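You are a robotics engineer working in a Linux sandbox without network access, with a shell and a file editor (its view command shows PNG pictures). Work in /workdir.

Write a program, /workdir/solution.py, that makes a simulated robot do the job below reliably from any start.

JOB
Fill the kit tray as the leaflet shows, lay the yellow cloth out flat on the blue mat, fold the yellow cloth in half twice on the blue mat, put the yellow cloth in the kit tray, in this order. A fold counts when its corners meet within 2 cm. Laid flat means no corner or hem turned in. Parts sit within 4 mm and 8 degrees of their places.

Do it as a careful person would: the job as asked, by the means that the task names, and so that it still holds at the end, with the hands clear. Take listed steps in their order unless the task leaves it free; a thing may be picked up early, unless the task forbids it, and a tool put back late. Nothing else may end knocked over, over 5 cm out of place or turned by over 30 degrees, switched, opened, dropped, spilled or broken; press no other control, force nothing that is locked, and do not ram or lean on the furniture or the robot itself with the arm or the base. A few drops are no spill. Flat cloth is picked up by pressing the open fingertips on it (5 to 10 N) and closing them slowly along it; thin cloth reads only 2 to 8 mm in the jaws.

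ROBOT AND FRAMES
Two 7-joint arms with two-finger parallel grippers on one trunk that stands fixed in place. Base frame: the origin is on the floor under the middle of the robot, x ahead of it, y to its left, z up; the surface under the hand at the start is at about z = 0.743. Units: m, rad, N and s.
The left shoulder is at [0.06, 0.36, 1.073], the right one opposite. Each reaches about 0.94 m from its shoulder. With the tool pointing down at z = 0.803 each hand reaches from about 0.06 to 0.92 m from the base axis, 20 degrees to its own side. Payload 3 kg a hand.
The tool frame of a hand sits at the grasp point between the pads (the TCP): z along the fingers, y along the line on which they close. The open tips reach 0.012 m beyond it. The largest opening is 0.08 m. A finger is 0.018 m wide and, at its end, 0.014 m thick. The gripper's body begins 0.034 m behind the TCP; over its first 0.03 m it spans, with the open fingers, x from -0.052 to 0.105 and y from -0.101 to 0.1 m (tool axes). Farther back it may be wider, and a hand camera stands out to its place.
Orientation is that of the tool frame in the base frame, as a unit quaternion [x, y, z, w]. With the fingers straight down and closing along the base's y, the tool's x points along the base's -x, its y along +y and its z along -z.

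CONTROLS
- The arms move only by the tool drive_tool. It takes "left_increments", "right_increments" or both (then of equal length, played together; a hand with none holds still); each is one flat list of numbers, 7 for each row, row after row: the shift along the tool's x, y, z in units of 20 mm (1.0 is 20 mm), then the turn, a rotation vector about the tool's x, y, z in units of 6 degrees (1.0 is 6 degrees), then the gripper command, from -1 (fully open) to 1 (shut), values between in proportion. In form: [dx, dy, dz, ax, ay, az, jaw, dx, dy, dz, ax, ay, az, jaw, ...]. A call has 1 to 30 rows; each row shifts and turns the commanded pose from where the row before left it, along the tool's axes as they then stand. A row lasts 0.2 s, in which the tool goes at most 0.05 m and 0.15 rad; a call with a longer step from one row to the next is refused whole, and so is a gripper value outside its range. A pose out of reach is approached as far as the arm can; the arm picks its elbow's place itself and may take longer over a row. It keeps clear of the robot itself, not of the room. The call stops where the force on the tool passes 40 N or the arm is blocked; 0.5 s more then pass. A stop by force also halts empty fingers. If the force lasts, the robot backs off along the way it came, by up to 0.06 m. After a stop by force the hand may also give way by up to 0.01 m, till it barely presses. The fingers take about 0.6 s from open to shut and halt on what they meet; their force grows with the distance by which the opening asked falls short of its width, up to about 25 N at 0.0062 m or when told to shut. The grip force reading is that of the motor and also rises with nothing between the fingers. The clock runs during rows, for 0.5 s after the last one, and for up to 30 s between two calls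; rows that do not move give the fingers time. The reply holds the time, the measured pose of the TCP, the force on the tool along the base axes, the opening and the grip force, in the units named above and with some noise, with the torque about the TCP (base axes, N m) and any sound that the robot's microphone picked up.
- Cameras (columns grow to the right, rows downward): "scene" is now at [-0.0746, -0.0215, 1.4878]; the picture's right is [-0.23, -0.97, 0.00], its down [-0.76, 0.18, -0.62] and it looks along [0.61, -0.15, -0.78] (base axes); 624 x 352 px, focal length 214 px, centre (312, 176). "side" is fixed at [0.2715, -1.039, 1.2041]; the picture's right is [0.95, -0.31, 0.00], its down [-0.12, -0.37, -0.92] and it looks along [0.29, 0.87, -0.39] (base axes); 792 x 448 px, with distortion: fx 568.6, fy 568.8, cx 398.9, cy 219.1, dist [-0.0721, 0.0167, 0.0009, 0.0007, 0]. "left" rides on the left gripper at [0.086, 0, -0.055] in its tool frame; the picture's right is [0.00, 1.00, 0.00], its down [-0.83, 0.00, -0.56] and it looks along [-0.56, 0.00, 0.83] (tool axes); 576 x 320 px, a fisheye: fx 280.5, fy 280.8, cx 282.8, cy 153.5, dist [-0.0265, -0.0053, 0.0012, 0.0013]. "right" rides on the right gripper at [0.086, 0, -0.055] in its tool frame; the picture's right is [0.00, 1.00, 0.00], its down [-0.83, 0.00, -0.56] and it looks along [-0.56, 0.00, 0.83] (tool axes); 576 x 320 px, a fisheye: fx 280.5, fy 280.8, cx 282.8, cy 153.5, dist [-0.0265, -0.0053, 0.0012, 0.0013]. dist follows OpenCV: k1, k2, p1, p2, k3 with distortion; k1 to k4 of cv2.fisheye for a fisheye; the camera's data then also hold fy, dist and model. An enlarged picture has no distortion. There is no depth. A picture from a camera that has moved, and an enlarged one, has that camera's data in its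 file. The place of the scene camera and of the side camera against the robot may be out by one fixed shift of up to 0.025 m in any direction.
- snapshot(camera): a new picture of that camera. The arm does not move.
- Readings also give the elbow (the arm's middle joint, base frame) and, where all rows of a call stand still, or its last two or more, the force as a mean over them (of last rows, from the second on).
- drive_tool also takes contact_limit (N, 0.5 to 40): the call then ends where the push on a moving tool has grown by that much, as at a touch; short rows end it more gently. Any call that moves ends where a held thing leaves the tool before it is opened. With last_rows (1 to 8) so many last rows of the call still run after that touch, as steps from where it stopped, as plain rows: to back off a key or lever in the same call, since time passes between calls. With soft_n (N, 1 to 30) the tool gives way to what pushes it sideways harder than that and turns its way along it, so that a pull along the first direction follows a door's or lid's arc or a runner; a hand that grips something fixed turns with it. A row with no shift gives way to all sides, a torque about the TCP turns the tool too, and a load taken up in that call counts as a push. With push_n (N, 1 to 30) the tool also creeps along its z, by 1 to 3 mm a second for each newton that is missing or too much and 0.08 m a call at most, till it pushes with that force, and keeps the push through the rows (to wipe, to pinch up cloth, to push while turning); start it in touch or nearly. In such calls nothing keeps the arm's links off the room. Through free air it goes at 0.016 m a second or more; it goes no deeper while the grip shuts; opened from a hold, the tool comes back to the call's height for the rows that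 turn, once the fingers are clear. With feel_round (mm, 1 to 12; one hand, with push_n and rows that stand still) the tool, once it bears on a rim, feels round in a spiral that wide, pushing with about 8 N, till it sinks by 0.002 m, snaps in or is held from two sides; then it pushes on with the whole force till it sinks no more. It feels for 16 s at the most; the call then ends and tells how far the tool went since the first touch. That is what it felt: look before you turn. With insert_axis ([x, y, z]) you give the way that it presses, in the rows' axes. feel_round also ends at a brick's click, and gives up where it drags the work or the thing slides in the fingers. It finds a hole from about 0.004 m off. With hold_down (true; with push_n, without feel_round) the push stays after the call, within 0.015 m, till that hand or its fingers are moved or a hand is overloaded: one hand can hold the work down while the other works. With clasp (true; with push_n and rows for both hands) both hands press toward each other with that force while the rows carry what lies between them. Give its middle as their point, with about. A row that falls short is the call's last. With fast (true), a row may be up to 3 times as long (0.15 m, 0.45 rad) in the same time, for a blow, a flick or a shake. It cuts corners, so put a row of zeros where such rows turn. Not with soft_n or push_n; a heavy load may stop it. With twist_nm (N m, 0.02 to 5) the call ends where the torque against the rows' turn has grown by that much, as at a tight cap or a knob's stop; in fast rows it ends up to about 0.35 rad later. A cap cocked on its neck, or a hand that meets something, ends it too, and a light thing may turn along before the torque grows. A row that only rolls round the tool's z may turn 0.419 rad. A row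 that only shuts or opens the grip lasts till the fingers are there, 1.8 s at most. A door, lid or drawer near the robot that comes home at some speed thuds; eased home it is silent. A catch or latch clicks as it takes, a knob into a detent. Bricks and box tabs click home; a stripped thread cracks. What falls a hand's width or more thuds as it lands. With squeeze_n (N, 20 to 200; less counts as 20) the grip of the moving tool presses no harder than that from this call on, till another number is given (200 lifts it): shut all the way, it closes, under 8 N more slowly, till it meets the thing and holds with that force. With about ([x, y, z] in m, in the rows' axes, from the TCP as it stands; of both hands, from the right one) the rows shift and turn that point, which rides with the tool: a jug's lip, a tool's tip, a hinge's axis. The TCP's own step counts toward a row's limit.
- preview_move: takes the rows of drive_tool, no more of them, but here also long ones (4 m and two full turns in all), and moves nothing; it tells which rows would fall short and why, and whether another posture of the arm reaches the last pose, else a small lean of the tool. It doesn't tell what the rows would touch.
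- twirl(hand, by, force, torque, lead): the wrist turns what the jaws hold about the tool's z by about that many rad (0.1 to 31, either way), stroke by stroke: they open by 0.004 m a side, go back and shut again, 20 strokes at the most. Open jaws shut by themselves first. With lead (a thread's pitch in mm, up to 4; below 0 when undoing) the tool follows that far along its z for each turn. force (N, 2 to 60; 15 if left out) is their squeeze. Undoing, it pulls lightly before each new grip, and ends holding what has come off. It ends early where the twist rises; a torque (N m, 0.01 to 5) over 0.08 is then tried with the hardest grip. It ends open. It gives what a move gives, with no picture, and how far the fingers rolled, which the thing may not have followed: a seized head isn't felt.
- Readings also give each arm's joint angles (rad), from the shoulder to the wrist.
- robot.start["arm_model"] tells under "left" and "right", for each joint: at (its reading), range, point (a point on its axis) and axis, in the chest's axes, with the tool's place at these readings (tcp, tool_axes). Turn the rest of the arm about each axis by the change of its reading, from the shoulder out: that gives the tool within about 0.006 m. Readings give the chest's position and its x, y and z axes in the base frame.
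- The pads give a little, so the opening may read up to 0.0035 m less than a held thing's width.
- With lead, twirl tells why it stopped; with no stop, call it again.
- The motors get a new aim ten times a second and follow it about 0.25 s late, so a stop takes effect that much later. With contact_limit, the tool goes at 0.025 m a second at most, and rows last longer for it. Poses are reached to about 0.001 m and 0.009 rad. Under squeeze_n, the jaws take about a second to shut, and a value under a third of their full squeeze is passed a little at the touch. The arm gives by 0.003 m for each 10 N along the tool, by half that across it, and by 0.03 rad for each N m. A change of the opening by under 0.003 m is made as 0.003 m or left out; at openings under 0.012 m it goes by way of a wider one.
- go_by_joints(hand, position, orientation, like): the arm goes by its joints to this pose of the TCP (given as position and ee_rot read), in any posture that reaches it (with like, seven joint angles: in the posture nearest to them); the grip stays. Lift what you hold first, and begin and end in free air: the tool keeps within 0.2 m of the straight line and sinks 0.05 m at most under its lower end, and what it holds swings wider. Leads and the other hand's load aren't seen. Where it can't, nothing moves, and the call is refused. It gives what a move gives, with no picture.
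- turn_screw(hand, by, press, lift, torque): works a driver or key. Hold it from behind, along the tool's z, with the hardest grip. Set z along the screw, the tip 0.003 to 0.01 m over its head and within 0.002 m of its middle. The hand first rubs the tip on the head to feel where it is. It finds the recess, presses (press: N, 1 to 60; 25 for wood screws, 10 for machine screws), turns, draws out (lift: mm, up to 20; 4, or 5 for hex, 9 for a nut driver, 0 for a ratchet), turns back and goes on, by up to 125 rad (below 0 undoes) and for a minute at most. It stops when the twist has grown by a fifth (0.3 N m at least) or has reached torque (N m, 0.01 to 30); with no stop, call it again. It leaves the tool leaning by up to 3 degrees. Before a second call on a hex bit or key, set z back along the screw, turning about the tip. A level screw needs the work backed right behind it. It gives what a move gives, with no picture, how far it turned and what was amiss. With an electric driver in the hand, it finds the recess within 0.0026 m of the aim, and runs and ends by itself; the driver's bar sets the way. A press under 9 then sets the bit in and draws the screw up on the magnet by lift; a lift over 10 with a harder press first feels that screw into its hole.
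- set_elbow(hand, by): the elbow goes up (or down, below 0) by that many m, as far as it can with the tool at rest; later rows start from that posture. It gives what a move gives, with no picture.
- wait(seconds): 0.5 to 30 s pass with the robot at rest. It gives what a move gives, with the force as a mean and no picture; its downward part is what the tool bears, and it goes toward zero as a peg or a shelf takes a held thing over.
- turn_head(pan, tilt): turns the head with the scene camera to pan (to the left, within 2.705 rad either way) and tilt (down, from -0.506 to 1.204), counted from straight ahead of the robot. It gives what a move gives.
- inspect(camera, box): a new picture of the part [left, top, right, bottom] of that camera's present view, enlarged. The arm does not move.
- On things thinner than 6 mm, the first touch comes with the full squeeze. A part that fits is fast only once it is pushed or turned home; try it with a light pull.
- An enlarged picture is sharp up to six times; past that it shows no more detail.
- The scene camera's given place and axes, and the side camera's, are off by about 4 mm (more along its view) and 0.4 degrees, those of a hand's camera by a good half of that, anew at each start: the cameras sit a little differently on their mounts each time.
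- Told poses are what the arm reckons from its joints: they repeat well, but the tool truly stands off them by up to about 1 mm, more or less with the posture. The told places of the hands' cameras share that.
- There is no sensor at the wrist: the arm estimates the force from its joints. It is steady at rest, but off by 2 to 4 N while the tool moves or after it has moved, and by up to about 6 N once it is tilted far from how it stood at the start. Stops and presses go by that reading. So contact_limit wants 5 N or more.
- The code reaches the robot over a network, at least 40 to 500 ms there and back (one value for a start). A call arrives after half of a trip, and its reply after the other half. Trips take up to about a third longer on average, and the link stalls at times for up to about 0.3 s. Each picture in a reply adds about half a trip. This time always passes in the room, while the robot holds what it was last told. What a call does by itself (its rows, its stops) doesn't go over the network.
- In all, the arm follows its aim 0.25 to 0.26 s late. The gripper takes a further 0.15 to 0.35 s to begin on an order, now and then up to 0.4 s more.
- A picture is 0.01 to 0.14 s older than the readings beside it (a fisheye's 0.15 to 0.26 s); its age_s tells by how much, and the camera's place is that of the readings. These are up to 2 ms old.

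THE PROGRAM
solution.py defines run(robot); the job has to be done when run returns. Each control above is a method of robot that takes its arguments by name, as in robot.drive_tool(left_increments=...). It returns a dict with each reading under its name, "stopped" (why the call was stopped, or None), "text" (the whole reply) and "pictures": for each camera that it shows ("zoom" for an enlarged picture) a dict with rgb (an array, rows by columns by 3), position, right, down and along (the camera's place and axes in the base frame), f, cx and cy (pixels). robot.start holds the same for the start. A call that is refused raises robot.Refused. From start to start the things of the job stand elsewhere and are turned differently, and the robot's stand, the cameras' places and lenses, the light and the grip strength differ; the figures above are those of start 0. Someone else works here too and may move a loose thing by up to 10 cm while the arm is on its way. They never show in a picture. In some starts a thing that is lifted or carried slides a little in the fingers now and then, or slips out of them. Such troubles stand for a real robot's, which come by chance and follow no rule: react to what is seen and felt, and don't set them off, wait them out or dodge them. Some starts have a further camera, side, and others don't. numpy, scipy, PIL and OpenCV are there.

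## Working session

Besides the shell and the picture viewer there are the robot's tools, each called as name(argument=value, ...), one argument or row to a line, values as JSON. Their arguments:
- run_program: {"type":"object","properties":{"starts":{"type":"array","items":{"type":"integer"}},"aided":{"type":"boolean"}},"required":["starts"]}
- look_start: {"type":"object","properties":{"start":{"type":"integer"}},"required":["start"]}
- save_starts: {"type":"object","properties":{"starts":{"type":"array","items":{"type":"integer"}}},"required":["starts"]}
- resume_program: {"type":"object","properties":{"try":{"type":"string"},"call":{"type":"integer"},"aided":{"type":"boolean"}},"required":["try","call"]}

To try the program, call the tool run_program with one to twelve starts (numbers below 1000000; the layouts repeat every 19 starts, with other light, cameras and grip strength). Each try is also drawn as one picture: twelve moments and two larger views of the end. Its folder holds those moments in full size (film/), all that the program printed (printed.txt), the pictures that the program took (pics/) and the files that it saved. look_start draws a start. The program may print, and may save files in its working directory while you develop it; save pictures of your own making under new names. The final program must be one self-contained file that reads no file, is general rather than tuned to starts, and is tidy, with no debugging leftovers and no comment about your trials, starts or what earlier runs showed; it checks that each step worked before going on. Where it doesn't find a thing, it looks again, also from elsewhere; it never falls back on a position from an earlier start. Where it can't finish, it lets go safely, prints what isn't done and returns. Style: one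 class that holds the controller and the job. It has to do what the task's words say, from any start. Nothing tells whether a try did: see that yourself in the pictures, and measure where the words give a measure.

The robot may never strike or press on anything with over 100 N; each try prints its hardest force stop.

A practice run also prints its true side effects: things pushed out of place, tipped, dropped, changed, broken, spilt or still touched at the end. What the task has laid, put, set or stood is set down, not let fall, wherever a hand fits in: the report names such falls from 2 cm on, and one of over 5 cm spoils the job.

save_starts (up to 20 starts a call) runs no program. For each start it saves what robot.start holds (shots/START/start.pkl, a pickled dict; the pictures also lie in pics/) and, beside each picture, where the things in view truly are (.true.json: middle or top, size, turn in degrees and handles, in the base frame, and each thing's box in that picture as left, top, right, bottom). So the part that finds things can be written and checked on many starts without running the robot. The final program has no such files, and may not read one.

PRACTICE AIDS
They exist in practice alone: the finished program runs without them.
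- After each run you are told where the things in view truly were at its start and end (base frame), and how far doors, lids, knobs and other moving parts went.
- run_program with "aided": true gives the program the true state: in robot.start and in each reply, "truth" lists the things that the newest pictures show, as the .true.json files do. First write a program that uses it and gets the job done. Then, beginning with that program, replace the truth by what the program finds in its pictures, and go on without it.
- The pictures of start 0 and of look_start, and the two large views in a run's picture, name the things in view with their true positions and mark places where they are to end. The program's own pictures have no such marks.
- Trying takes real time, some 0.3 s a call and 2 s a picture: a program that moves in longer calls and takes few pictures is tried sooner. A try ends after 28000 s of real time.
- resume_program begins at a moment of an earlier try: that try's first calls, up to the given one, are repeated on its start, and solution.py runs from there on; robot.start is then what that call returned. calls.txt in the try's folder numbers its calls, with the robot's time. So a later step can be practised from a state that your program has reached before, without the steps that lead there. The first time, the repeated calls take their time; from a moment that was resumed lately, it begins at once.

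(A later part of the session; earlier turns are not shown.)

View /workdir/dev/m.png

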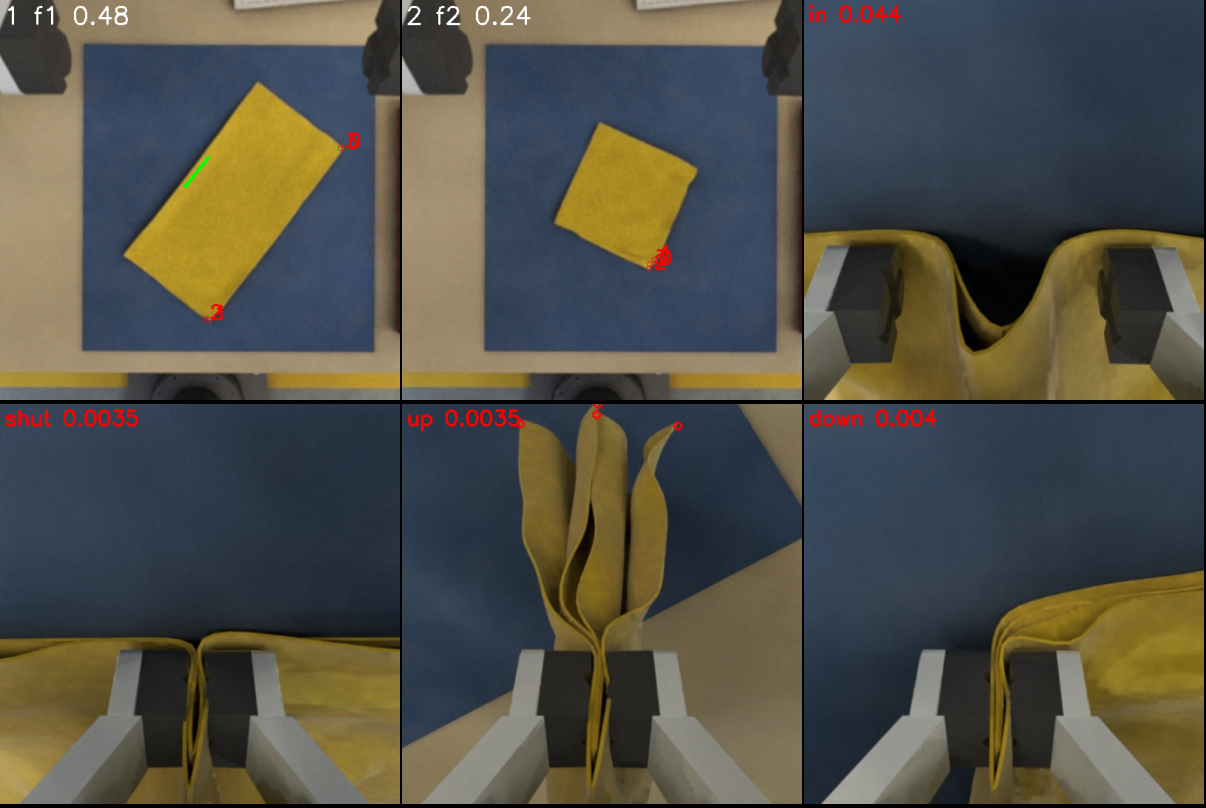

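```bash
cd /workdir/dev; wc -l job.py cloth.py top.py; cat cloth.py
```

```text
  635 job.py
  536 cloth.py
   41 top.py
 1212 total

    # ------------------------------------------------------------------ seeing the cloth

    def outline(self, picture, centre):
        """The cloth's outline as points 2 mm apart, anticlockwise; None where no cloth is seen."""
        grid = self.grid(centre, 0.38, 0.001)
        mask = np.uint8(self.plan(picture, grid, CLOTH_TOP, self.tint(picture['rgb'], 'yellow')) > 0.5)
        mask = cv2.morphologyEx(cv2.morphologyEx(mask, cv2.MORPH_CLOSE, np.ones((3, 3))), cv2.MORPH_OPEN, np.ones((3, 3)))
        contours = cv2.findContours(mask, cv2.RETR_EXTERNAL, cv2.CHAIN_APPROX_NONE)[0]
        cells = max(contours, key=cv2.contourArea)[:, 0] if contours else None
        if cells is None or cv2.contourArea(cells) < 3000:
            return None
        points = grid[cells[:, 1], cells[:, 0]]
        points = sum(np.roll(points, k, axis=0) for k in range(-2, 3)) / 5
        points = np.vstack([points, points[:1]])
        run = np.r_[0, np.cumsum(np.linalg.norm(np.diff(points, axis=0), axis=1))]
        points = np.stack([np.interp(np.arange(0, run[-1], 0.002), run, column) for column in points.T], 1)
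        return points if cv2.contourArea(np.float32(points), True) > 0 else points[::-1]

    def see_cloth(self, hand='right', offset=(0.0, 0.02)):
        spot = self.mat + offset
        return self.outline(self.overview(hand, spot, CLOTH_BOX, 0.52), spot)

    def bend(self, outline, span=12):
        """For each point of the outline: the way into the cloth, and how sharply it turns outward there."""
        ahead, back = (self.unit(np.roll(outline, k, axis=0) - outline) for k in (-span, span))
        inward = self.unit(ahead - back) @ np.array([[0, 1], [-1, 0]])
        return inward, np.sum(inward * ahead, axis=1)

    def tip(self, outline, standing_out):
        """The index of the outline's point that best joins standing out with being sharp."""
        return int(np.argmax(standing_out + 0.04 * self.bend(outline)[1]))

    def corners(self, outline, turn=0):
        """The indices of the points that stand out most to the near right, far right, far left and near left."""
        turn = self.nearest(cv2.minAreaRect(np.float32(outline))[2], turn, 90)
        return [int(np.argmax(outline @ self.heading(turn + angle))) for angle in (-135, -45, 45, 135)]

    def square(self, outline, turn=0):
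        """Where the edges meet at the four corners, and by how much the cloth falls short of each."""
        points, missing = [], []
        for i in self.corners(outline, turn):
            lines = [cv2.fitLine(np.float32(np.roll(outline, -i, axis=0)[part]), cv2.DIST_L1, 0, 1e-5, 1e-3).ravel()
                     for part in (np.s_[18:48], np.s_[-48:-18])]
            ways = np.stack([lines[0][:2], -lines[1][:2]], 1)
            if abs(np.linalg.det(ways)) < 0.5:
                points.append(outline[i])
                missing.append(0.03)
                continue
            point = lines[0][2:] + lines[0][:2] * np.linalg.solve(ways, lines[1][2:] - lines[0][2:])[0]
            out = self.unit(point - outline.mean(axis=0))
            points.append(point)
            missing.append(point @ out - (outline @ out).max())
        return np.array(points), np.array(missing)

    @staticmethod
    def sides(points):
        """The lengths of the right, far, left and near side."""
        return np.linalg.norm(np.roll(points, -1, axis=0) - points, axis=1)

    @staticmethod
    def share(outline):
        """The outline's area as a share of the flat cloth's."""
        return cv2.contourArea(np.float32(outline)) / SIDE ** 2

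    def find_cloth(self, expected=None):
        """The outline, seen from above where it is expected, or else from above the mat and the rest of the table."""
        offsets = [(0, 0.02), (0.08, 0.3), (-0.1, 0.3), (0, -0.3), (0.1, 0.45)]
        for offset in offsets if expected is None else [expected - self.mat, *offsets]:
            for _ in range(2):
                hand = 'left' if offset[1] > 0.17 else 'right'
                self.use(hand)
                outline = self.see_cloth(hand, offset)
                if outline is None:
                    break
                middle = outline.mean(axis=0) - self.mat
                if np.abs(middle - offset).max() < 0.13:
                    return outline
                offset = np.clip(middle, [-0.15, -0.35], [0.12, 0.45])
        raise LookupError('the cloth is not to be seen')

    # ------------------------------------------------------------------ handling the cloth

    @staticmethod
    def farthest(hand, y, z):
        """The greatest x that the hand reaches with its fingers down."""
        radius = np.sqrt(0.719 ** 2 - (z - 0.863) ** 2) + 0.07
        return SHOULDER[hand][0] + np.sqrt(max(radius ** 2 - (y - SHOULDER[hand][1]) ** 2, 0))

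    def clear(self, hand, spots):
        """For each spot, whether the hand can pinch there: within its reach, on the table and off the tray."""
        return ((np.linalg.norm(spots - SHOULDER[hand], axis=-1) < 0.78) & (spots[..., 0] > self.mat[0] - 0.215)
                & ((np.abs(spots - self.tray) - np.array(TRAY_SIDES) / 2).max(axis=-1) > 0.06))

    def holds_cloth(self, *hands):
        return all(self.opening[hand] == 0 and 0.0008 < self.width(hand) < 0.014 for hand in hands)

    def pair(self, middle, apart, z, direction=90):
        """A leg for both hands side by side; direction is the way from the right one to the left one."""
        half = self.heading(direction) * apart / 2
        reversed_ = self.heading(self.aim['right'][1][0]) @ (self.aim['left'][0] - self.aim['right'][0])[:2] < 0
        return {'left': dict(at=[*middle + half, z], yaw=direction - 180, roll=0),
                'right': dict(at=[*middle - half, z], yaw=direction - 180 * reversed_, roll=0)}

    def across(self, right, left, *jaws):
        """Grips for both hands at these spots, with the jaws closing across the line between them."""
        direction = self.nearest(self.angle(left - right), 90, 360)
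        return {'left': (left, direction - 180, jaws[-1]), 'right': (right, direction - 180 * (direction > 150), jaws[0])}

    def apart(self):
        return float(np.linalg.norm(self.aim['left'][0] - self.aim['right'][0]))

    def touch(self, grips, high=(0, 0), layers=0):
        """Brings the fingertips down to just above the cloth.

        grips gives each hand its spot, yaw and opening; the hands roll by as many degrees as high is long,
        lifting the finger that stands toward it.
        """
        def leg(rise, least=0.0):
            return {hand: dict(at=[*spot + max(least - half, 0) * self.unit(spot - middle),
                                   TOUCH - MAT + self.floor(spot) + layers * LAYER + rise],
                               yaw=yaw, pitch=0, roll=self.heading(yaw + 90) @ high, jaws=jaws)
                    for hand, (spot, yaw, jaws) in grips.items()}

        spots = np.array([grip[0] for grip in grips.values()])
        middle, half = spots.mean(axis=0), np.linalg.norm(spots[0] - spots[-1]) / 2
        for hand, wish in leg(0.15, 0.15).items():
            if abs(self.state[hand + '_joint angles'][2]) > 0.65:
                self.travel(hand, wish)
        return self.move({hand: self.raised(hand, 0.84) for hand in grips}, leg(0.13, 0.15), leg(0.04),
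                         dict(leg(0.012), step=0.015), dict(leg(0.0025), step=0.004), step=0.05)

    def clench(self, hands, shift=(0, 0)):
        """Takes the load off the fingertips, shuts them on the ridge between them and tells whether they hold it."""
        self.move({hand: dict(at=self.aim[hand][0] + [0, 0, 0.001]) for hand in hands},
                  {hand: dict(jaws=0.0) for hand in hands},
                  {hand: dict(at=self.aim[hand][0] + [*shift, 0.001]) for hand in hands}, rest=3)
        jammed = [hand for hand in hands if self.width(hand) > 0.006]
        if jammed:
            print('jam', [self.width(hand) for hand in hands])
            self.move({hand: dict(jaws=self.width(hand) + 0.004) for hand in jammed})
            self.move({hand: dict(jaws=0.0) for hand in jammed})
        return self.holds_cloth(*hands)

    def pinch(self, grips, left_open=0.014):
        """Presses the open fingertips on the cloth, closes them slowly along it and lifts the ridge a little."""
        if not self.touch(grips):
            return False
        self.move({**{hand: {} for hand in grips}, 'rows': 5},
                  {**{hand: dict(jaws=left_open) for hand in grips}, 'rows': 5}, rest=3, push_n=9)
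        self.clench(grips)
        self.move({hand: self.raised(hand, TOUCH + 0.03) for hand in grips}, step=0.015)
        return self.holds_cloth(*grips)

    def bite(self, grips, inward, force=7):
        """Holds the cloth down with one finger at each spot and pushes its edge up against that one with the other.

        The hand follows the closing jaws so that the holding finger stays put, and all layers rise together.
        """
        def leg(rows, behind, opening):
            return {**{hand: dict(at=[*spot - behind / 2 * inward, self.aim[hand][0][2]], jaws=opening)
                       for hand, (spot, _, _) in grips.items()}, 'rows': rows}

        jaws, last = grips['right'][2], 0.014
        if not self.touch({hand: (spot - inward * jaws / 2, yaw, jaws) for hand, (spot, yaw, _) in grips.items()},
                          1.2 * inward):
            return False
        rows = int((jaws - last) / 0.0033)
        each = (jaws - last) / rows
        self.move(leg(5, jaws, jaws), leg(1, jaws, jaws - each), leg(rows - 1, last + each, last), leg(1, last, last),
                  rest=2, push_n=force)
        return self.clench(grips, 0.005 * inward)

    def land(self, hands, forward, layers, jaws=0.05):
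        """Opens the jaws and strokes the upright edge forward and down with the rear finger of each hand."""
        spots = {hand: self.aim[hand][0][:2] for hand in hands}

        def leg(ahead, rise, **opening):
            return {hand: dict(at=[*spot + ahead * forward, TOUCH + layers * LAYER + rise], **opening)
                    for hand, spot in spots.items()}

        self.move(leg(0, 0.003), dict(leg(0, 0.003, jaws=jaws), rows=1), dict(leg(0, 0.003), rows=3), leg(0.005, 0),
                  *[leg(jaws / 2 + ahead, rise) for ahead, rise in STROKE], step=0.005)
        self.move({**{hand: {} for hand in spots}, 'rows': 6}, push_n=5)
        self.move({hand: self.raised(hand, 0.9) for hand in spots}, step=0.03)

    def pinch_edge(self, hand, outline, i, inset, yaw=None):
        """Pinches the cloth at a point of its outline; where that takes nothing, farther in."""
        inward = self.bend(outline)[0][i]
        yaw = self.nearest(self.angle(inward) + 90, EASY_YAW[hand] if yaw is None else yaw)
        return any(self.pinch({hand: (outline[i] + (inset + deeper) * inward, yaw, PLEAT + deeper)})
                   for deeper in (0, 0.016, 0.03))

    def release(self, *hands, jaws=0.04):
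        self.move({hand: dict(jaws=jaws) for hand in hands}, rest=1)
        self.move({hand: self.raised(hand, 0.85) for hand in hands}, step=0.025)

    def put_down(self):
        """Lowers what the hands hold onto the mat, opens them and takes them apart."""
        holding = [hand for hand in HANDS if self.holds_cloth(hand)]
        if len(holding) == 1 and self.aim[holding[0]][0][2] > 0.83:
            self.use(holding[0])
            self.move({holding[0]: dict(at=[*self.mat + [-0.03, -0.02], 0.95])},
                      {holding[0]: dict(at=[*self.mat + [-0.03, 0.13], 0.82])})
        low = {hand: dict(at=[*self.aim[hand][0][:2], 0.775]) for hand in holding if self.aim[hand][0][2] > 0.776}
        if low:
            self.move(low, step=0.02, contact_limit=12)
        if holding or min(self.aim[hand][0][2] for hand in HANDS) < 0.84:
            self.release(*HANDS)
        self.part()

    def part(self):
        """Takes hands that stand close together up and away from each other."""
        for _ in range(3):
            if self.apart() > 0.25:
                return
            away = 0.07 * self.unit(self.aim['left'][0] - self.aim['right'][0])
            if self.move({hand: self.raised(hand, 0.83) for hand in HANDS},
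                         {hand: dict(at=np.add(self.raised(hand, 0.87)['at'], sign * away), pitch=0)
                          for hand, sign in zip(HANDS, (1, -1))}, step=0.05):
                return
            for hand, side in zip(HANDS, (1, -1)):
                self.call('set_elbow', hand=hand, by=0.3)
                self.move({hand: dict(at=self.aim[hand][0] + [0, 0.04 * side, 0.01])})

    def swing(self, legs):
        """Swings the hanging cloth out behind the hands and lays it down after them, so that nothing tucks under."""
        if not self.move(legs[0], step=0.05, rest=3):
            return False
        self.move(*[dict(leg, rows=1) for leg in legs[1:]], fast=True)
        for hand in legs[0]:
            if abs(self.state[hand + '_joint angles'][2]) > 0.8:
                self.call('set_elbow', hand=hand, by=0.3)
        return self.holds_cloth(*legs[0])

    def trail(self):
        """Lets the cloth hang from the left hand and lays it out at full length, to the left."""
        self.use('left')
        y = max(self.mat[1] - 0.15, -0.17)
        x = np.clip(self.mat[0] - 0.03, 0.46, self.farthest('left', y, TOUCH + TRAIL[0][1]))
        self.move({'left': self.raised('left', 0.95)}, step=0.05)
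        return self.swing([{'left': dict(at=[x, y + along, TOUCH + rise], yaw=-90)} for along, rise in TRAIL])

    def lay(self, end, apart, length, direction=90, way=1):
        """Lays down what hangs by this length between the hands, so that they arrive at the end."""
        forward = way * self.heading(direction - 90)
        return self.swing([self.pair(end - back * length * forward, apart, TOUCH + max(rise * length, 0.009), direction)
                           for back, rise in SWING])

    def spread(self, end, widest, length=0.29, way=1):
        """Lets the cloth hang between both hands, as taut as it gets up to the widest, and lays it down along x."""
        top = TOUCH + length
        far = min(self.farthest('left', end[1] + widest / 2, top), self.farthest('right', end[1] - widest / 2, top))
        end = np.array([min(end[0], far + 0.03 if way > 0 else far - length), end[1]])
        start, apart = end - [way * SWING[0][0] * length, 0], min(self.apart(), widest)
        if not self.move({hand: self.raised(hand, 0.9) for hand in HANDS}, self.pair(start, apart, top)):
            return False
        taut = not self.move(self.pair(start, widest, top), step=0.003, rest=1, contact_limit=5)
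        print('apart', apart, self.apart(), taut)
        return self.holds_cloth(*HANDS) and self.lay(end, self.apart() - 0.012 * taut, length, way=way)

    # ------------------------------------------------------------------ laying the cloth flat
< truncated lines 268-284 >
...xis=1)
        return self.tip(outline, reach * (outline[:, 1] < held[1])), reach

    def take_corner(self, outline):
        """Hangs the cloth by one tip after the other till its length shows that the left hand has a corner."""
        askew = sum(np.abs(self.bend(outline, span)[1] - np.sqrt(0.5)) for span in (4, 12, 40))
        i = int(np.argmax(np.linalg.norm(outline - outline.mean(axis=0), axis=1) - askew + 9 * self.clear('left', outline)))
        for needed, inset in ((0.31, 0.027), (0.305, 0.027), (0.3, 0.027), (0.29, 0.048), (0.29, 0.027), (0.27, 0.027)):
            if not self.holds_cloth('left'):
                self.use('left')
                if not self.pinch_edge('left', outline, i, inset):
                    return None
            if not self.trail():
                return None
            outline = self.see_cloth(offset=(self.position('left')[0], 0.06) - self.mat)
            i, reach = self.far_tip(outline)
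            print('length', reach[i])
            if reach[i] > needed:
                return outline
            self.release('left')
        return None

    def unfold(self, outline):
        """Stretches the cloth from corner to corner, so that a third corner shows, and spreads it by that one."""
        outline = self.take_corner(outline)
        if outline is None:
            return False
        i, reach = self.far_tip(outline)
        j = max((i + 45) % len(outline), (i - 45) % len(outline), key=lambda j: reach[j])
        if not (self.pinch_edge('right', outline, j, 0.016) and self.spread(
                np.maximum(self.mat + [-0.1, 0.06], [0.42, -1]), min(self.apart() + 0.05, 0.35), 0.26, -1)):
            return False
        self.release('right')
        outline = self.see_cloth(offset=(-0.04, 0.0))
        i, held = self.tip(outline, outline[:, 0]), self.position('left')[:2]
        j = min((i + 20) % len(outline), (i - 20) % len(outline), key=lambda j: np.linalg.norm(outline[j] - held))
        direction = self.nearest(self.angle(held - outline[j]), 90, 360)
        if np.linalg.norm(held - outline[j]) < 0.14 or not 40 < direction < 180:
            return False
        self.move({'left': dict(yaw=min(direction, 155) - 180)})
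        return (self.pinch_edge('right', outline, j, 0.016, min(direction, 155))
                and self.lay_out(min(self.apart() + 0.04, 0.24), 0.02))

    def lay_out(self, widest, aside=0.0):
        """Spreads the cloth on the mat by the hem that the hands hold, and strokes that hem flat."""
        end = self.mat + [np.interp(self.mat[0], [0.46, 0.66], [0.14, 0.08]), aside]
        if not self.spread(end, widest):
            return False
        self.land(HANDS, self.heading(0), 1)
        return True

    def hem_grips(self, outline):
        """Grips a little way in from the ends of the near hem, and the way into the cloth."""
        right, left = self.corners(outline)[::3]
        inward = self.heading(self.angle(outline[right] - outline[left]) + 90)
        spots = [outline[i % len(outline)] + BITE * inward for i in (right - 12, left + 12)]
        return self.across(*spots, BITE + 0.013), inward

    def hem_in_reach(self, outline):
        grips, inward = self.hem_grips(outline)
        return abs(self.angle(inward)) < 28 and all(self.clear(hand, grip[0]) for hand, grip in grips.items())

    def best_hem(self, outline):
        """The side (right, far, left, near) that is most like a whole hem with both its corners, or None."""
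        scores = {}
        for side, bonus in enumerate((0, -0.01, 0, 0.015)):
            first, last = np.roll(self.corners(outline), -side)[:2]
            edge = np.roll(outline, -first, axis=0)[:(last - first) % len(outline) + 1] - outline[first]
            length, bow = np.linalg.norm(edge[-1]), np.abs(edge @ self.heading(self.angle(edge[-1]) + 90)).max()
            if 0.22 < length < 0.33 and bow < 0.035:
                scores[side] = min(length, 0.28) - 0.5 * bow + bonus
        print('hems', {k: round(float(v), 3) for k, v in scores.items()})
        return max(scores, key=scores.get) if scores and self.share(outline) > 0.57 else None

    def spin(self, outline, side):
        """Presses on the middle of the cloth and slides it round on the mat till that side is the near one."""
        first, last = outline[np.roll(self.corners(outline), -side)[:2]]
        turn = self.nearest(-90 - self.angle(last - first), 0, 360)
        self.use('right')
        if self.touch({'right': (outline.mean(axis=0), 30 - turn / 2, 0.08)}):
            middle = self.mat + [np.interp(self.mat[0], [0.46, 0.66], [0.03, -0.02]), 0.01]
            self.move({'right': {}, 'rows': 4},
                      {'right': dict(at=[*middle, self.aim['right'][0][2]], yaw=30 + turn / 2)}, step=0.01, push_n=5)
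        self.move({'right': self.raised('right', 0.83)})

    def turn_over(self, outline, side):
        """Lifts the cloth by a hem and spreads it again."""
        if side != 3 or not self.hem_in_reach(outline):
            self.spin(outline, side)
            outline = self.find_cloth()
        return (self.hem_in_reach(outline) and self.bite(*self.hem_grips(outline))
                and self.lay_out(min(self.apart() + 0.015, 0.25)))

    def unroll(self, outline, k):
        """Pushes a corner that lies turned in on top up and over with a fingertip, and presses it down."""
        points, missing = self.square(outline)
        out, flap = self.unit(points[k] - points.mean(axis=0)), max(missing[k], 0.022)
        hand = HANDS[k < 2]
        self.use(hand)
        yaw = self.nearest(self.angle(out), EASY_YAW[hand])
        if self.touch({hand: (points[k] - (2 * flap + 0.03) * out, yaw, 0.0)}):
            self.move(*[{hand: dict(at=[*points[k] - (inside * flap + 0.009) * out, TOUCH + rise * flap])}
                        for inside, rise in UNROLL], step=0.004)
            self.move({hand: {}, 'rows': 5}, push_n=6)
        self.move({hand: self.raised(hand, 0.83)})

    def smooth(self, outline, side):
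        """Presses on the two far or near corners and draws them outward and apart."""
        right, left = self.square(outline)[0][[1, 2] if side > 0 else [0, 3]]
        direction, inset = self.angle(left - right), 0.02
        along, out = self.heading(direction), self.heading(direction - 90 * side)
        if self.touch(self.across(right + inset * (along - out), left - inset * (along + out), 0.0)):
            middle, z, wide = (left + right) / 2, self.aim['left'][0][2], SIDE - inset - 0.004
            self.move({'left': {}, 'right': {}, 'rows': 5}, self.pair(middle, (self.apart() + wide) / 2, z, direction),
                      self.pair(middle, wide, z, direction), step=0.005, push_n=6)
        self.move({hand: self.raised(hand, 0.83) for hand in HANDS})

    def on_mat(self, outline):
        return bool(np.all(np.abs(outline - self.mat) < np.array(MAT_SIDES) / 2))

    def flatness(self, outline):
        """The least of the cloth's sides and diagonals, as a share of what it should be; 0 if a part is turned in."""
        points = outline[self.corners(outline)]
        missing = self.square(outline)[1]
        diagonals = np.linalg.norm(points[:2] - points[2:], axis=1)
        print('missing', np.round(missing * 1000), 'sides', np.round(self.sides(points) * 1000), np.round(diagonals * 1000))
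        if not self.on_mat(outline) or self.share(outline) < 0.89 or missing.max() >= 0.01:
            return 0.0
        return min(self.sides(points).min(), diagonals.min() / np.sqrt(2)) / SIDE

    def lay_flat(self):
        """Works on the cloth till it lies flat on the mat, and gives its outline."""
        tried, turns = set(), 0
        for _ in range(60):
            outline = self.find_cloth()
            flatness, (points, missing) = self.flatness(outline), self.square(outline)
            nearly = self.on_mat(outline) and self.share(outline) > 0.85 and self.sides(points).min() > 0.266
            to_do = [('corner', k) for k in range(4) if missing[k] >= 0.01]
            if len([k for _, k in to_do if k in (1, 2)]) == 0:
                to_do += [('hem', -1), ('hem', 1)]
            to_do = [step for step in to_do if nearly and step not in tried]
            if flatness > (0.945 if to_do else 0.92):
                return outline
            if to_do:
                tried.add(to_do[0])
                (self.unroll if to_do[0][0] == 'corner' else self.smooth)(outline, to_do[0][1])
                continue
            tried.clear()
            side = self.best_hem(outline)
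            if side is not None and turns < (6 if nearly else 3):
                turns += 1
                self.turn_over(outline, side)
            elif self.clear('left', outline).mean() > 0.25:
                turns = 0
                self.unfold(outline)
            else:
                self.fetch(outline)
            self.put_down()
        raise LookupError('the cloth could not be laid flat')

    # ------------------------------------------------------------------ folding and stowing

    def is_folded(self, outline, folds):
        """Whether the outline is that of the cloth after so many folds with corners that meet."""
        width, length = sorted(cv2.minAreaRect(np.float32(outline))[1])
        full = self.share(outline) * SIDE ** 2 / (width * length)
        print('folded', folds, round(width, 4), round(length, 4), round(full, 3), np.round(self.square(outline)[1] * 1000), np.round(self.sides(self.square(outline)[0]) * 1000))
        return 0.135 < width < 0.162 and full > 0.88 and (0.275 < length < 0.312 if folds == 1 else length < 0.165)

    def drape(self, hands, end, forward, turn, path=DRAPE):
        """Lifts the cloth by its fold till it hangs free, turns it, and draws it down so that it trails behind."""
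        start = {hand: (self.aim[hand][0][:2], self.aim[hand][1][0]) for hand in hands}
        middle = np.mean([spot for spot, _ in start.values()], axis=0)

        def leg(place, rise, share=1.0):
            return {hand: dict(at=[*place + np.linalg.norm(spot - middle) * self.heading(
                self.angle(spot - middle) + share * turn), TOUCH + rise], yaw=yaw + share * turn, roll=0)
                for hand, (spot, yaw) in start.items()}

        first, top = end - path[0][0] * forward, path[0][1]
        self.move(*[leg(middle + share * (first - middle), top, share) for share in np.linspace(0, 1, 4)], step=0.03, rest=2)
        self.debug('up')
        if self.holds_cloth(*hands):
            self.move(*[leg(end - back * forward, rise) for back, rise in path[1:]])
            self.debug('down')
        return self.holds_cloth(*hands)

    def first_fold(self, outline):
        """Pinches the flat cloth along its middle line with both hands, so that its halves come to hang face to face."""
        near_right, far_right, far_left, near_left = self.square(outline)[0]
        right, left = (near_right + far_right) / 2, (near_left + far_left) / 2
        along, forward = self.unit(left - right), self.heading(STRIP_TURN + 90)
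        if self.pinch(self.across(right + EDGE * along, left - EDGE * along, 0.05), 0.018):
            end = np.array([np.clip(self.mat[0], 0.49, 0.62), self.mat[1]]) + 0.05 * forward
            if self.drape(HANDS, end, forward, STRIP_TURN + 180 - self.angle(along)):
                self.land(HANDS, forward, 2)

    def second_fold(self, outline):
        """Does the same across the strip. A pinch takes both layers only at the closed side, so the left hand
        lifts that till they stand as one arch, and the right hand takes the arch at the open side."""
        near_right, far_right, far_left, near_left = self.square(outline, STRIP_TURN)[0]
        forward = self.unit(far_right + far_left - near_right - near_left)
        direction = self.angle(forward) + 90
        along = self.heading(direction)
        spot = (near_left + far_left) / 2 - EDGE * along

        def place(back, rise, **more):
            return dict(at=[*spot - back * along, TOUCH + rise], **more)

        self.travel('right', place(0.24, 0.17, yaw=direction, pitch=15, jaws=0.044))
        if not (self.pinch({'left': (spot, direction - 180, 0.05)}, 0.018) and self.move(
                {'left': place(0.005, 0.048, pitch=12), 'right': place(0.15, 0.07, yaw=direction, pitch=15, roll=0)},
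                {'right': place(0.122, 0.035)}, dict({'right': place(0.122, 0.0045)}, step=0.008), step=0.02, rest=1)):
            return
        self.debug('in')
        self.move({'right': dict(jaws=0.0), 'rows': 8}, rest=3)
        self.debug('shut')
        self.move({'left': place(0.005, 0.08, pitch=0), 'right': place(0.13, 0.078, pitch=0)}, step=0.015)
        end = np.array([np.clip(self.mat[0] + 0.03, 0.53, 0.62), max(self.mat[1], -0.14)])
        if self.holds_cloth(*HANDS) and self.drape(HANDS, end, forward, 0):
            self.land(HANDS, forward, 4)

    def stow(self, outline):
        """Takes the folded cloth by its closed edge and draws it over the rim into the tray."""
        self.find_tray()
        far_right, far_left = self.square(outline, STRIP_TURN)[0][1:3]
        yaw = self.angle(far_left - far_right)
        inward, forward = self.heading(yaw + 90), self.heading(self.tray_turn - 90)
        if not self.bite({'right': ((far_right + far_left) / 2 + BITE * inward, yaw, BITE + 0.011)}, inward, 8):
            return
        self.move({'right': dict(self.raised('right', TOUCH + 0.008), roll=0)}, step=0.004)
        end = self.tray + CLOTH_PLACE * self.heading(self.tray_turn) + 0.034 * forward
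        if self.drape(['right'], end, forward, self.tray_turn - yaw, OVER_RIM):
            self.move({'right': dict(jaws=0.05)}, {'right': dict(at=[*end + 0.02 * forward, TOUCH + 0.008])}, step=0.005)
            self.move({'right': self.raised('right', 0.85)}, step=0.02)

    def in_tray(self, outline):
        offsets = (outline - self.tray) @ np.stack([self.heading(self.tray_turn), self.heading(self.tray_turn + 90)], 1)
        return bool(np.all(np.abs(offsets - [CLOTH_PLACE, 0]) < 0.108))

    def fold_and_stow(self, outline):
        """Takes the flat cloth through both folds into the tray; a step that left it as it was is tried again."""
        steps, done = (self.first_fold, self.second_fold, self.stow), 0
        for _ in range(6):
            steps[done](outline)
            self.put_down()
            outline = self.find_cloth(self.tray + [CLOTH_PLACE, 0] if done == 2 else None)
            if done == 2 and self.in_tray(outline):
                return self.is_folded(outline, 3)
            if self.on_mat(outline) and done < 2 and self.is_folded(outline, done + 1):
                done += 1
            elif not (done and self.on_mat(outline) and self.is_folded(outline, done)):
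                break
        return False

    def pack_cloth(self):
        if not any(self.fold_and_stow(self.lay_flat()) for _ in range(8)):
            raise LookupError('the cloth did not stay folded')
```

```bash
cd /workdir/dev; sed -n 264,288p cloth.py; cat top.py; cat y.py; cat fx.py; cat d5.py; cat d2.py; cat d4.py | tail -30; cat mk.sh mkr.sh ev.sh res.sh
```

```text
    def fetch(self, outline):
        """Brings the cloth from the tray, or from beside it, to the middle of the mat."""
        spots = np.vstack([outline[::5] + share * (outline.mean(axis=0) - outline[::5]) for share in (0.25, 0.6, 0.9)])
        in_tray = np.abs(spots - self.tray - [CLOTH_PLACE, 0]).max(axis=1) < 0.055
        spots = spots[in_tray | self.clear('right', spots)]
        if not len(spots):
            raise LookupError('the cloth lies where no hand can pinch it')
        self.use('right')
        if self.pinch({'right': (spots[np.argmax(spots[:, 1])], 0, PLEAT)}):
            self.move({'right': self.raised('right', 1.12)}, step=0.03)
            self.move({'right': dict(at=[*self.mat + [-0.07, -0.05], 1.12])}, step=0.03)

    def far_tip(self, outline):
        """The index of the tip that lies farthest from the left hand, and each point's distance from that hand."""
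        held = self.position('left')[:2]
        reach = np.linalg.norm(outline - held, axis=1)
        return self.tip(outline, reach * (outline[:, 1] < held[1])), reach

    def take_corner(self, outline):
        """Hangs the cloth by one tip after the other till its length shows that the left hand has a corner."""
        askew = sum(np.abs(self.bend(outline, span)[1] - np.sqrt(0.5)) for span in (4, 12, 40))
        i = int(np.argmax(np.linalg.norm(outline - outline.mean(axis=0), axis=1) - askew + 9 * self.clear('left', outline)))
        for needed, inset in ((0.31, 0.027), (0.305, 0.027), (0.3, 0.027), (0.29, 0.048), (0.29, 0.027), (0.27, 0.027)):
            if not self.holds_cloth('left'):
                self.use('left')

    # ------------------------------------------------------------------ the whole job

    def check_kit(self):
        """Makes sure that the parts still sit in their places."""
        self.use('right')
        self.find_tray()
        self.seated = [colour for colour in PARTS if self.is_seated(colour)]
        if len(self.seated) < len(PARTS):
            raise LookupError('not all parts sit in their places any more')

    def retire(self):
        """Sets down what the hands still hold and takes them clear."""
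        for hand in HANDS:
            at = self.aim[hand][0]
            if self.holds_cloth(hand):
                self.move({hand: dict(at=[at[0], at[1], min(at[2], 0.775)])}, step=0.005, contact_limit=6)
                self.let_go(hand, 0.08)
        self.part()
        for hand in HANDS:
            self.use(hand)

    def work(self):
        steps = {'fill the tray': self.fill_tray, 'lay out, fold and stow the cloth': self.pack_cloth,
                 'check the tray': self.check_kit}
        try:
            self.use('right')
            self.find_mat()
            for name in list(steps):
                steps[name]()
                del steps[name]
        except (LookupError, self.robot.Refused) as trouble:
            print(f'Not done: {"; ".join(steps)} ({trouble}).')
        try:
            self.retire()
        except self.robot.Refused as trouble:
            print(f'Not done: take the hands clear ({trouble}).')


def run(robot):
    Job(robot).work()
def stage(J,tag,n,o=None):
    J.put_down(); o=look(J,tag) if n<3 else J.find_cloth(J.tray+[CLOTH_PLACE,0]); J.is_folded(o,n); print('RES',tag,'top',truth(J,'yellow cloth')['top_z'],'c',J.ncall); return o
def rp(J,tag,box=(183,90,383,290)): prof(J,f"{tag} {J.width('right')}",['right'],box)
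def dbg(J,tag):
    _dbg(J,tag); rp(J,tag)
CLOSEUPS=False
def _dbg(J,tag):
    k=own(J); hs=[h for h in HANDS if J.opening[h]==0 and J.aim[h][0][2]<1.0]; m=np.mean([J.position(h)[:2] for h in hs or HANDS],0)
    print('DBG',tag,[J.width(h) for h in hs],' | '.join('%d %d z%d'%(*(1000*(q[:2]-m)),1000*(q[2]-.744)) for q in k))
Job.debug=_dbg
_bi=Job.bite
def bite(J,grips,*a):
    r=_bi(J,grips,*a); print('pinch ->',r,[J.width(h) for h in grips]); return r
Job.bite=bite
_isf=Job.is_folded
def is_folded(J,o,n):
    r=_isf(J,o,n); g=gaps(J); g=g[:2] if n==1 else g[-1:]; print(f'RES f{n}','T' if r else 'F',g,'c',J.ncall)
    k=np.array(truth(J,'yellow cloth')['own_corners']); m=k[:,:2].mean(0); print('CORNERS',n,' | '.join('%d %d z%d'%(*(1000*(q[:2]-m)),1000*(q[2]-.744)) for q in k))
    if max(g)<60 and CLOSEUPS:
        P=J.square(o)[0]
        for p in P[[0,3] if n==1 else [3,2]]: cpic(J,p,f'f{n}')
    return max(g)<=30
Job.is_folded=is_folded
_lf=Job.lay_flat
def lay_flat(J):
    o=_lf(J); t=truth(J,'yellow cloth'); print('RES flat',t['lies_open'],min(spread(t)[:4]),min(spread(t)[4:]),'t',int(J.state['time']),'c',J.ncall); return o
Job.lay_flat=lay_flat
CLOSEUPS=True
def cpic(J,p,tag,yaw=0):
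    pic=J.close_look('right',[*p,0.748],yaw,J.steepest('right',p,0.64,0.8),jaws=0.08); t=truth(J,'yellow cloth'); J.nc=getattr(J,'nc',0)+1
    pickle.dump(dict(truth=t,tag=tag,p=p,view=J.nv,pic={**pic,'rgb':np.uint8(np.clip(pic['rgb'],0,255))}),open(f'c{J.nc:02d}.pkl','wb'))
trace('spin','unfold','turn_over','smooth','unroll','first_fold','second_fold','stow','fetch','advance','check_kit')
_pc=Job.pack_cloth
def pack_cloth(J):
    J.t0=J.state['time']; print('RES start t',int(J.t0),'c',J.ncall)
    print('STATE',dict(mat=J.mat.tolist(),shift=J.camera_shift['right'].tolist(),gain=J.gain['right'].tolist(),tray=J.tray.tolist(),turn=J.tray_turn,seats={k:v.tolist() for k,v in J.seats.items()}))
    _fl=J.flatness
    def fl(o):
        if J.state['time']>J.t0+CAP and J.share(o)<0.8 or J.state['time']>J.t0+CAP+150: raise LookupError('time')
        return _fl(o)
    J.flatness=fl; _pc(J); print('RES done t',int(J.state['time']))
Job.pack_cloth=pack_cloth
def dev(J): J.work()
CAP=700
trace('spin','unfold','turn_over','smooth','unroll','first_fold','second_fold','stow','fetch','advance','check_kit')
def dev(J):
    clear_parts(J); J.t0=J.state['time']; print('RES start t',int(J.t0),'c',J.ncall)
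    _fl=J.flatness
    def fl(o):
        if J.state['time']>J.t0+CAP and J.share(o)<0.8 or J.state['time']>J.t0+CAP+150: raise LookupError('time')
        return _fl(o)
    J.flatness=fl
    try:
        while True: print('RES done' if J.fold_and_stow(J.lay_flat()) else 'RES redo')
    except LookupError as e: print('Not done',e)
CAP=650
def stage(J,tag,n,o=None):
    J.put_down(); o=look(J,tag) if n<3 else J.find_cloth(J.tray+[CLOTH_PLACE,0]); J.is_folded(o,n); print('RES',tag,'top',truth(J,'yellow cloth')['top_z'],'c',J.ncall); return o
def rp(J,tag,box=(183,90,383,290)): prof(J,f"{tag} {J.width('right')}",['right'],box)
def dbg(J,tag):
    _dbg(J,tag); rp(J,tag)
CLOSEUPS=False
Job.debug=dbg
def dev(J):
    restore(J,ST); o=look(J,'f1'); J.second_fold(o); o=stage(J,'f2',2)
cd /workdir/dev; cat job.py cloth.py top.py hook.py chook.py fx.py $1.py > /workdir/solution.py; python3 -m py_compile /workdir/solution.py
cd /workdir/dev; cat job.py cloth.py top.py hook.py chook.py fx.py $1.py > /workdir/solution.py; echo "ST=$(grep -h STATE /workdir/runs/$2/log.txt | sed 's/.*STATE//')" >> /workdir/solution.py; python3 -m py_compile /workdir/solution.py
cd /workdir; for d in $(ls -d runs/$1_start* | sort -t t -k3 -n); do echo "${d##*start}: $(grep -E 'Not done|length|SHORT|pinch ->|left the|passed its|blocked|Error|apart|^ *RES|^end|^ *(spin|unroll|smooth|fetch|turn_over|unfold) arr' $d/log.txt | sed -E 's/.*length (0\.[0-9]{3}).*/L\1/; s/.*apart 0\.([0-9]{1,3})[0-9]* 0\.([0-9]{1,3})[0-9]* (.).*/A\1-\2\3/; s/.*pinch -> T.*/p/; s/.*pinch -> F[a-z]* (.*)/pF\1/; s/.*SHORT.*/SHORT/; s/.*left the tool.*/LOST/; s/.*passed its.*/FORCE/; s/.*blocked.*/BLOCK/; s/^ *RES//; s/^ *(spin|unroll|fetch|smooth|turn_over|unfold|fold) arr[^)]*\) ?(-?[0-9]?).*/\1\2/' | tr '\n' ' ')"; done
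cd /workdir; r=$(ls runs | tail -1); echo $r; grep -E "CORNERS|RES|DBG|hems|Error|line |SHORT|left the|passed its|blocked|jam|pinch ->|folded|missing" runs/$r/log.txt | cut -c1-200
python3 - $r ${1:-310} ${2:-6} <<'PY'
import sys,glob,cv2,os,numpy as np
run,w,per=sys.argv[1],int(sys.argv[2]),int(sys.argv[3]); fs=sorted(glob.glob(f'/workdir/runs/{run}/v[0-9]*.png'))+sorted(glob.glob(f'/workdir/runs/{run}/s[0-9]*.png'))
ims=[cv2.imread(f) for f in fs]; ims=[cv2.resize(i,(w,int(w*i.shape[0]/i.shape[1])),interpolation=cv2.INTER_AREA) for i in ims]
H=max(i.shape[0] for i in ims); ims=[np.pad(i,((0,H-i.shape[0]+4),(0,2),(0,0))) for i in ims]; ims+=[np.zeros_like(ims[0])]*(-len(ims)%per)
cv2.imwrite('/workdir/dev/m.png',np.vstack([np.hstack(ims[i:i+per]) for i in range(0,len(ims),per)]))
PY
```

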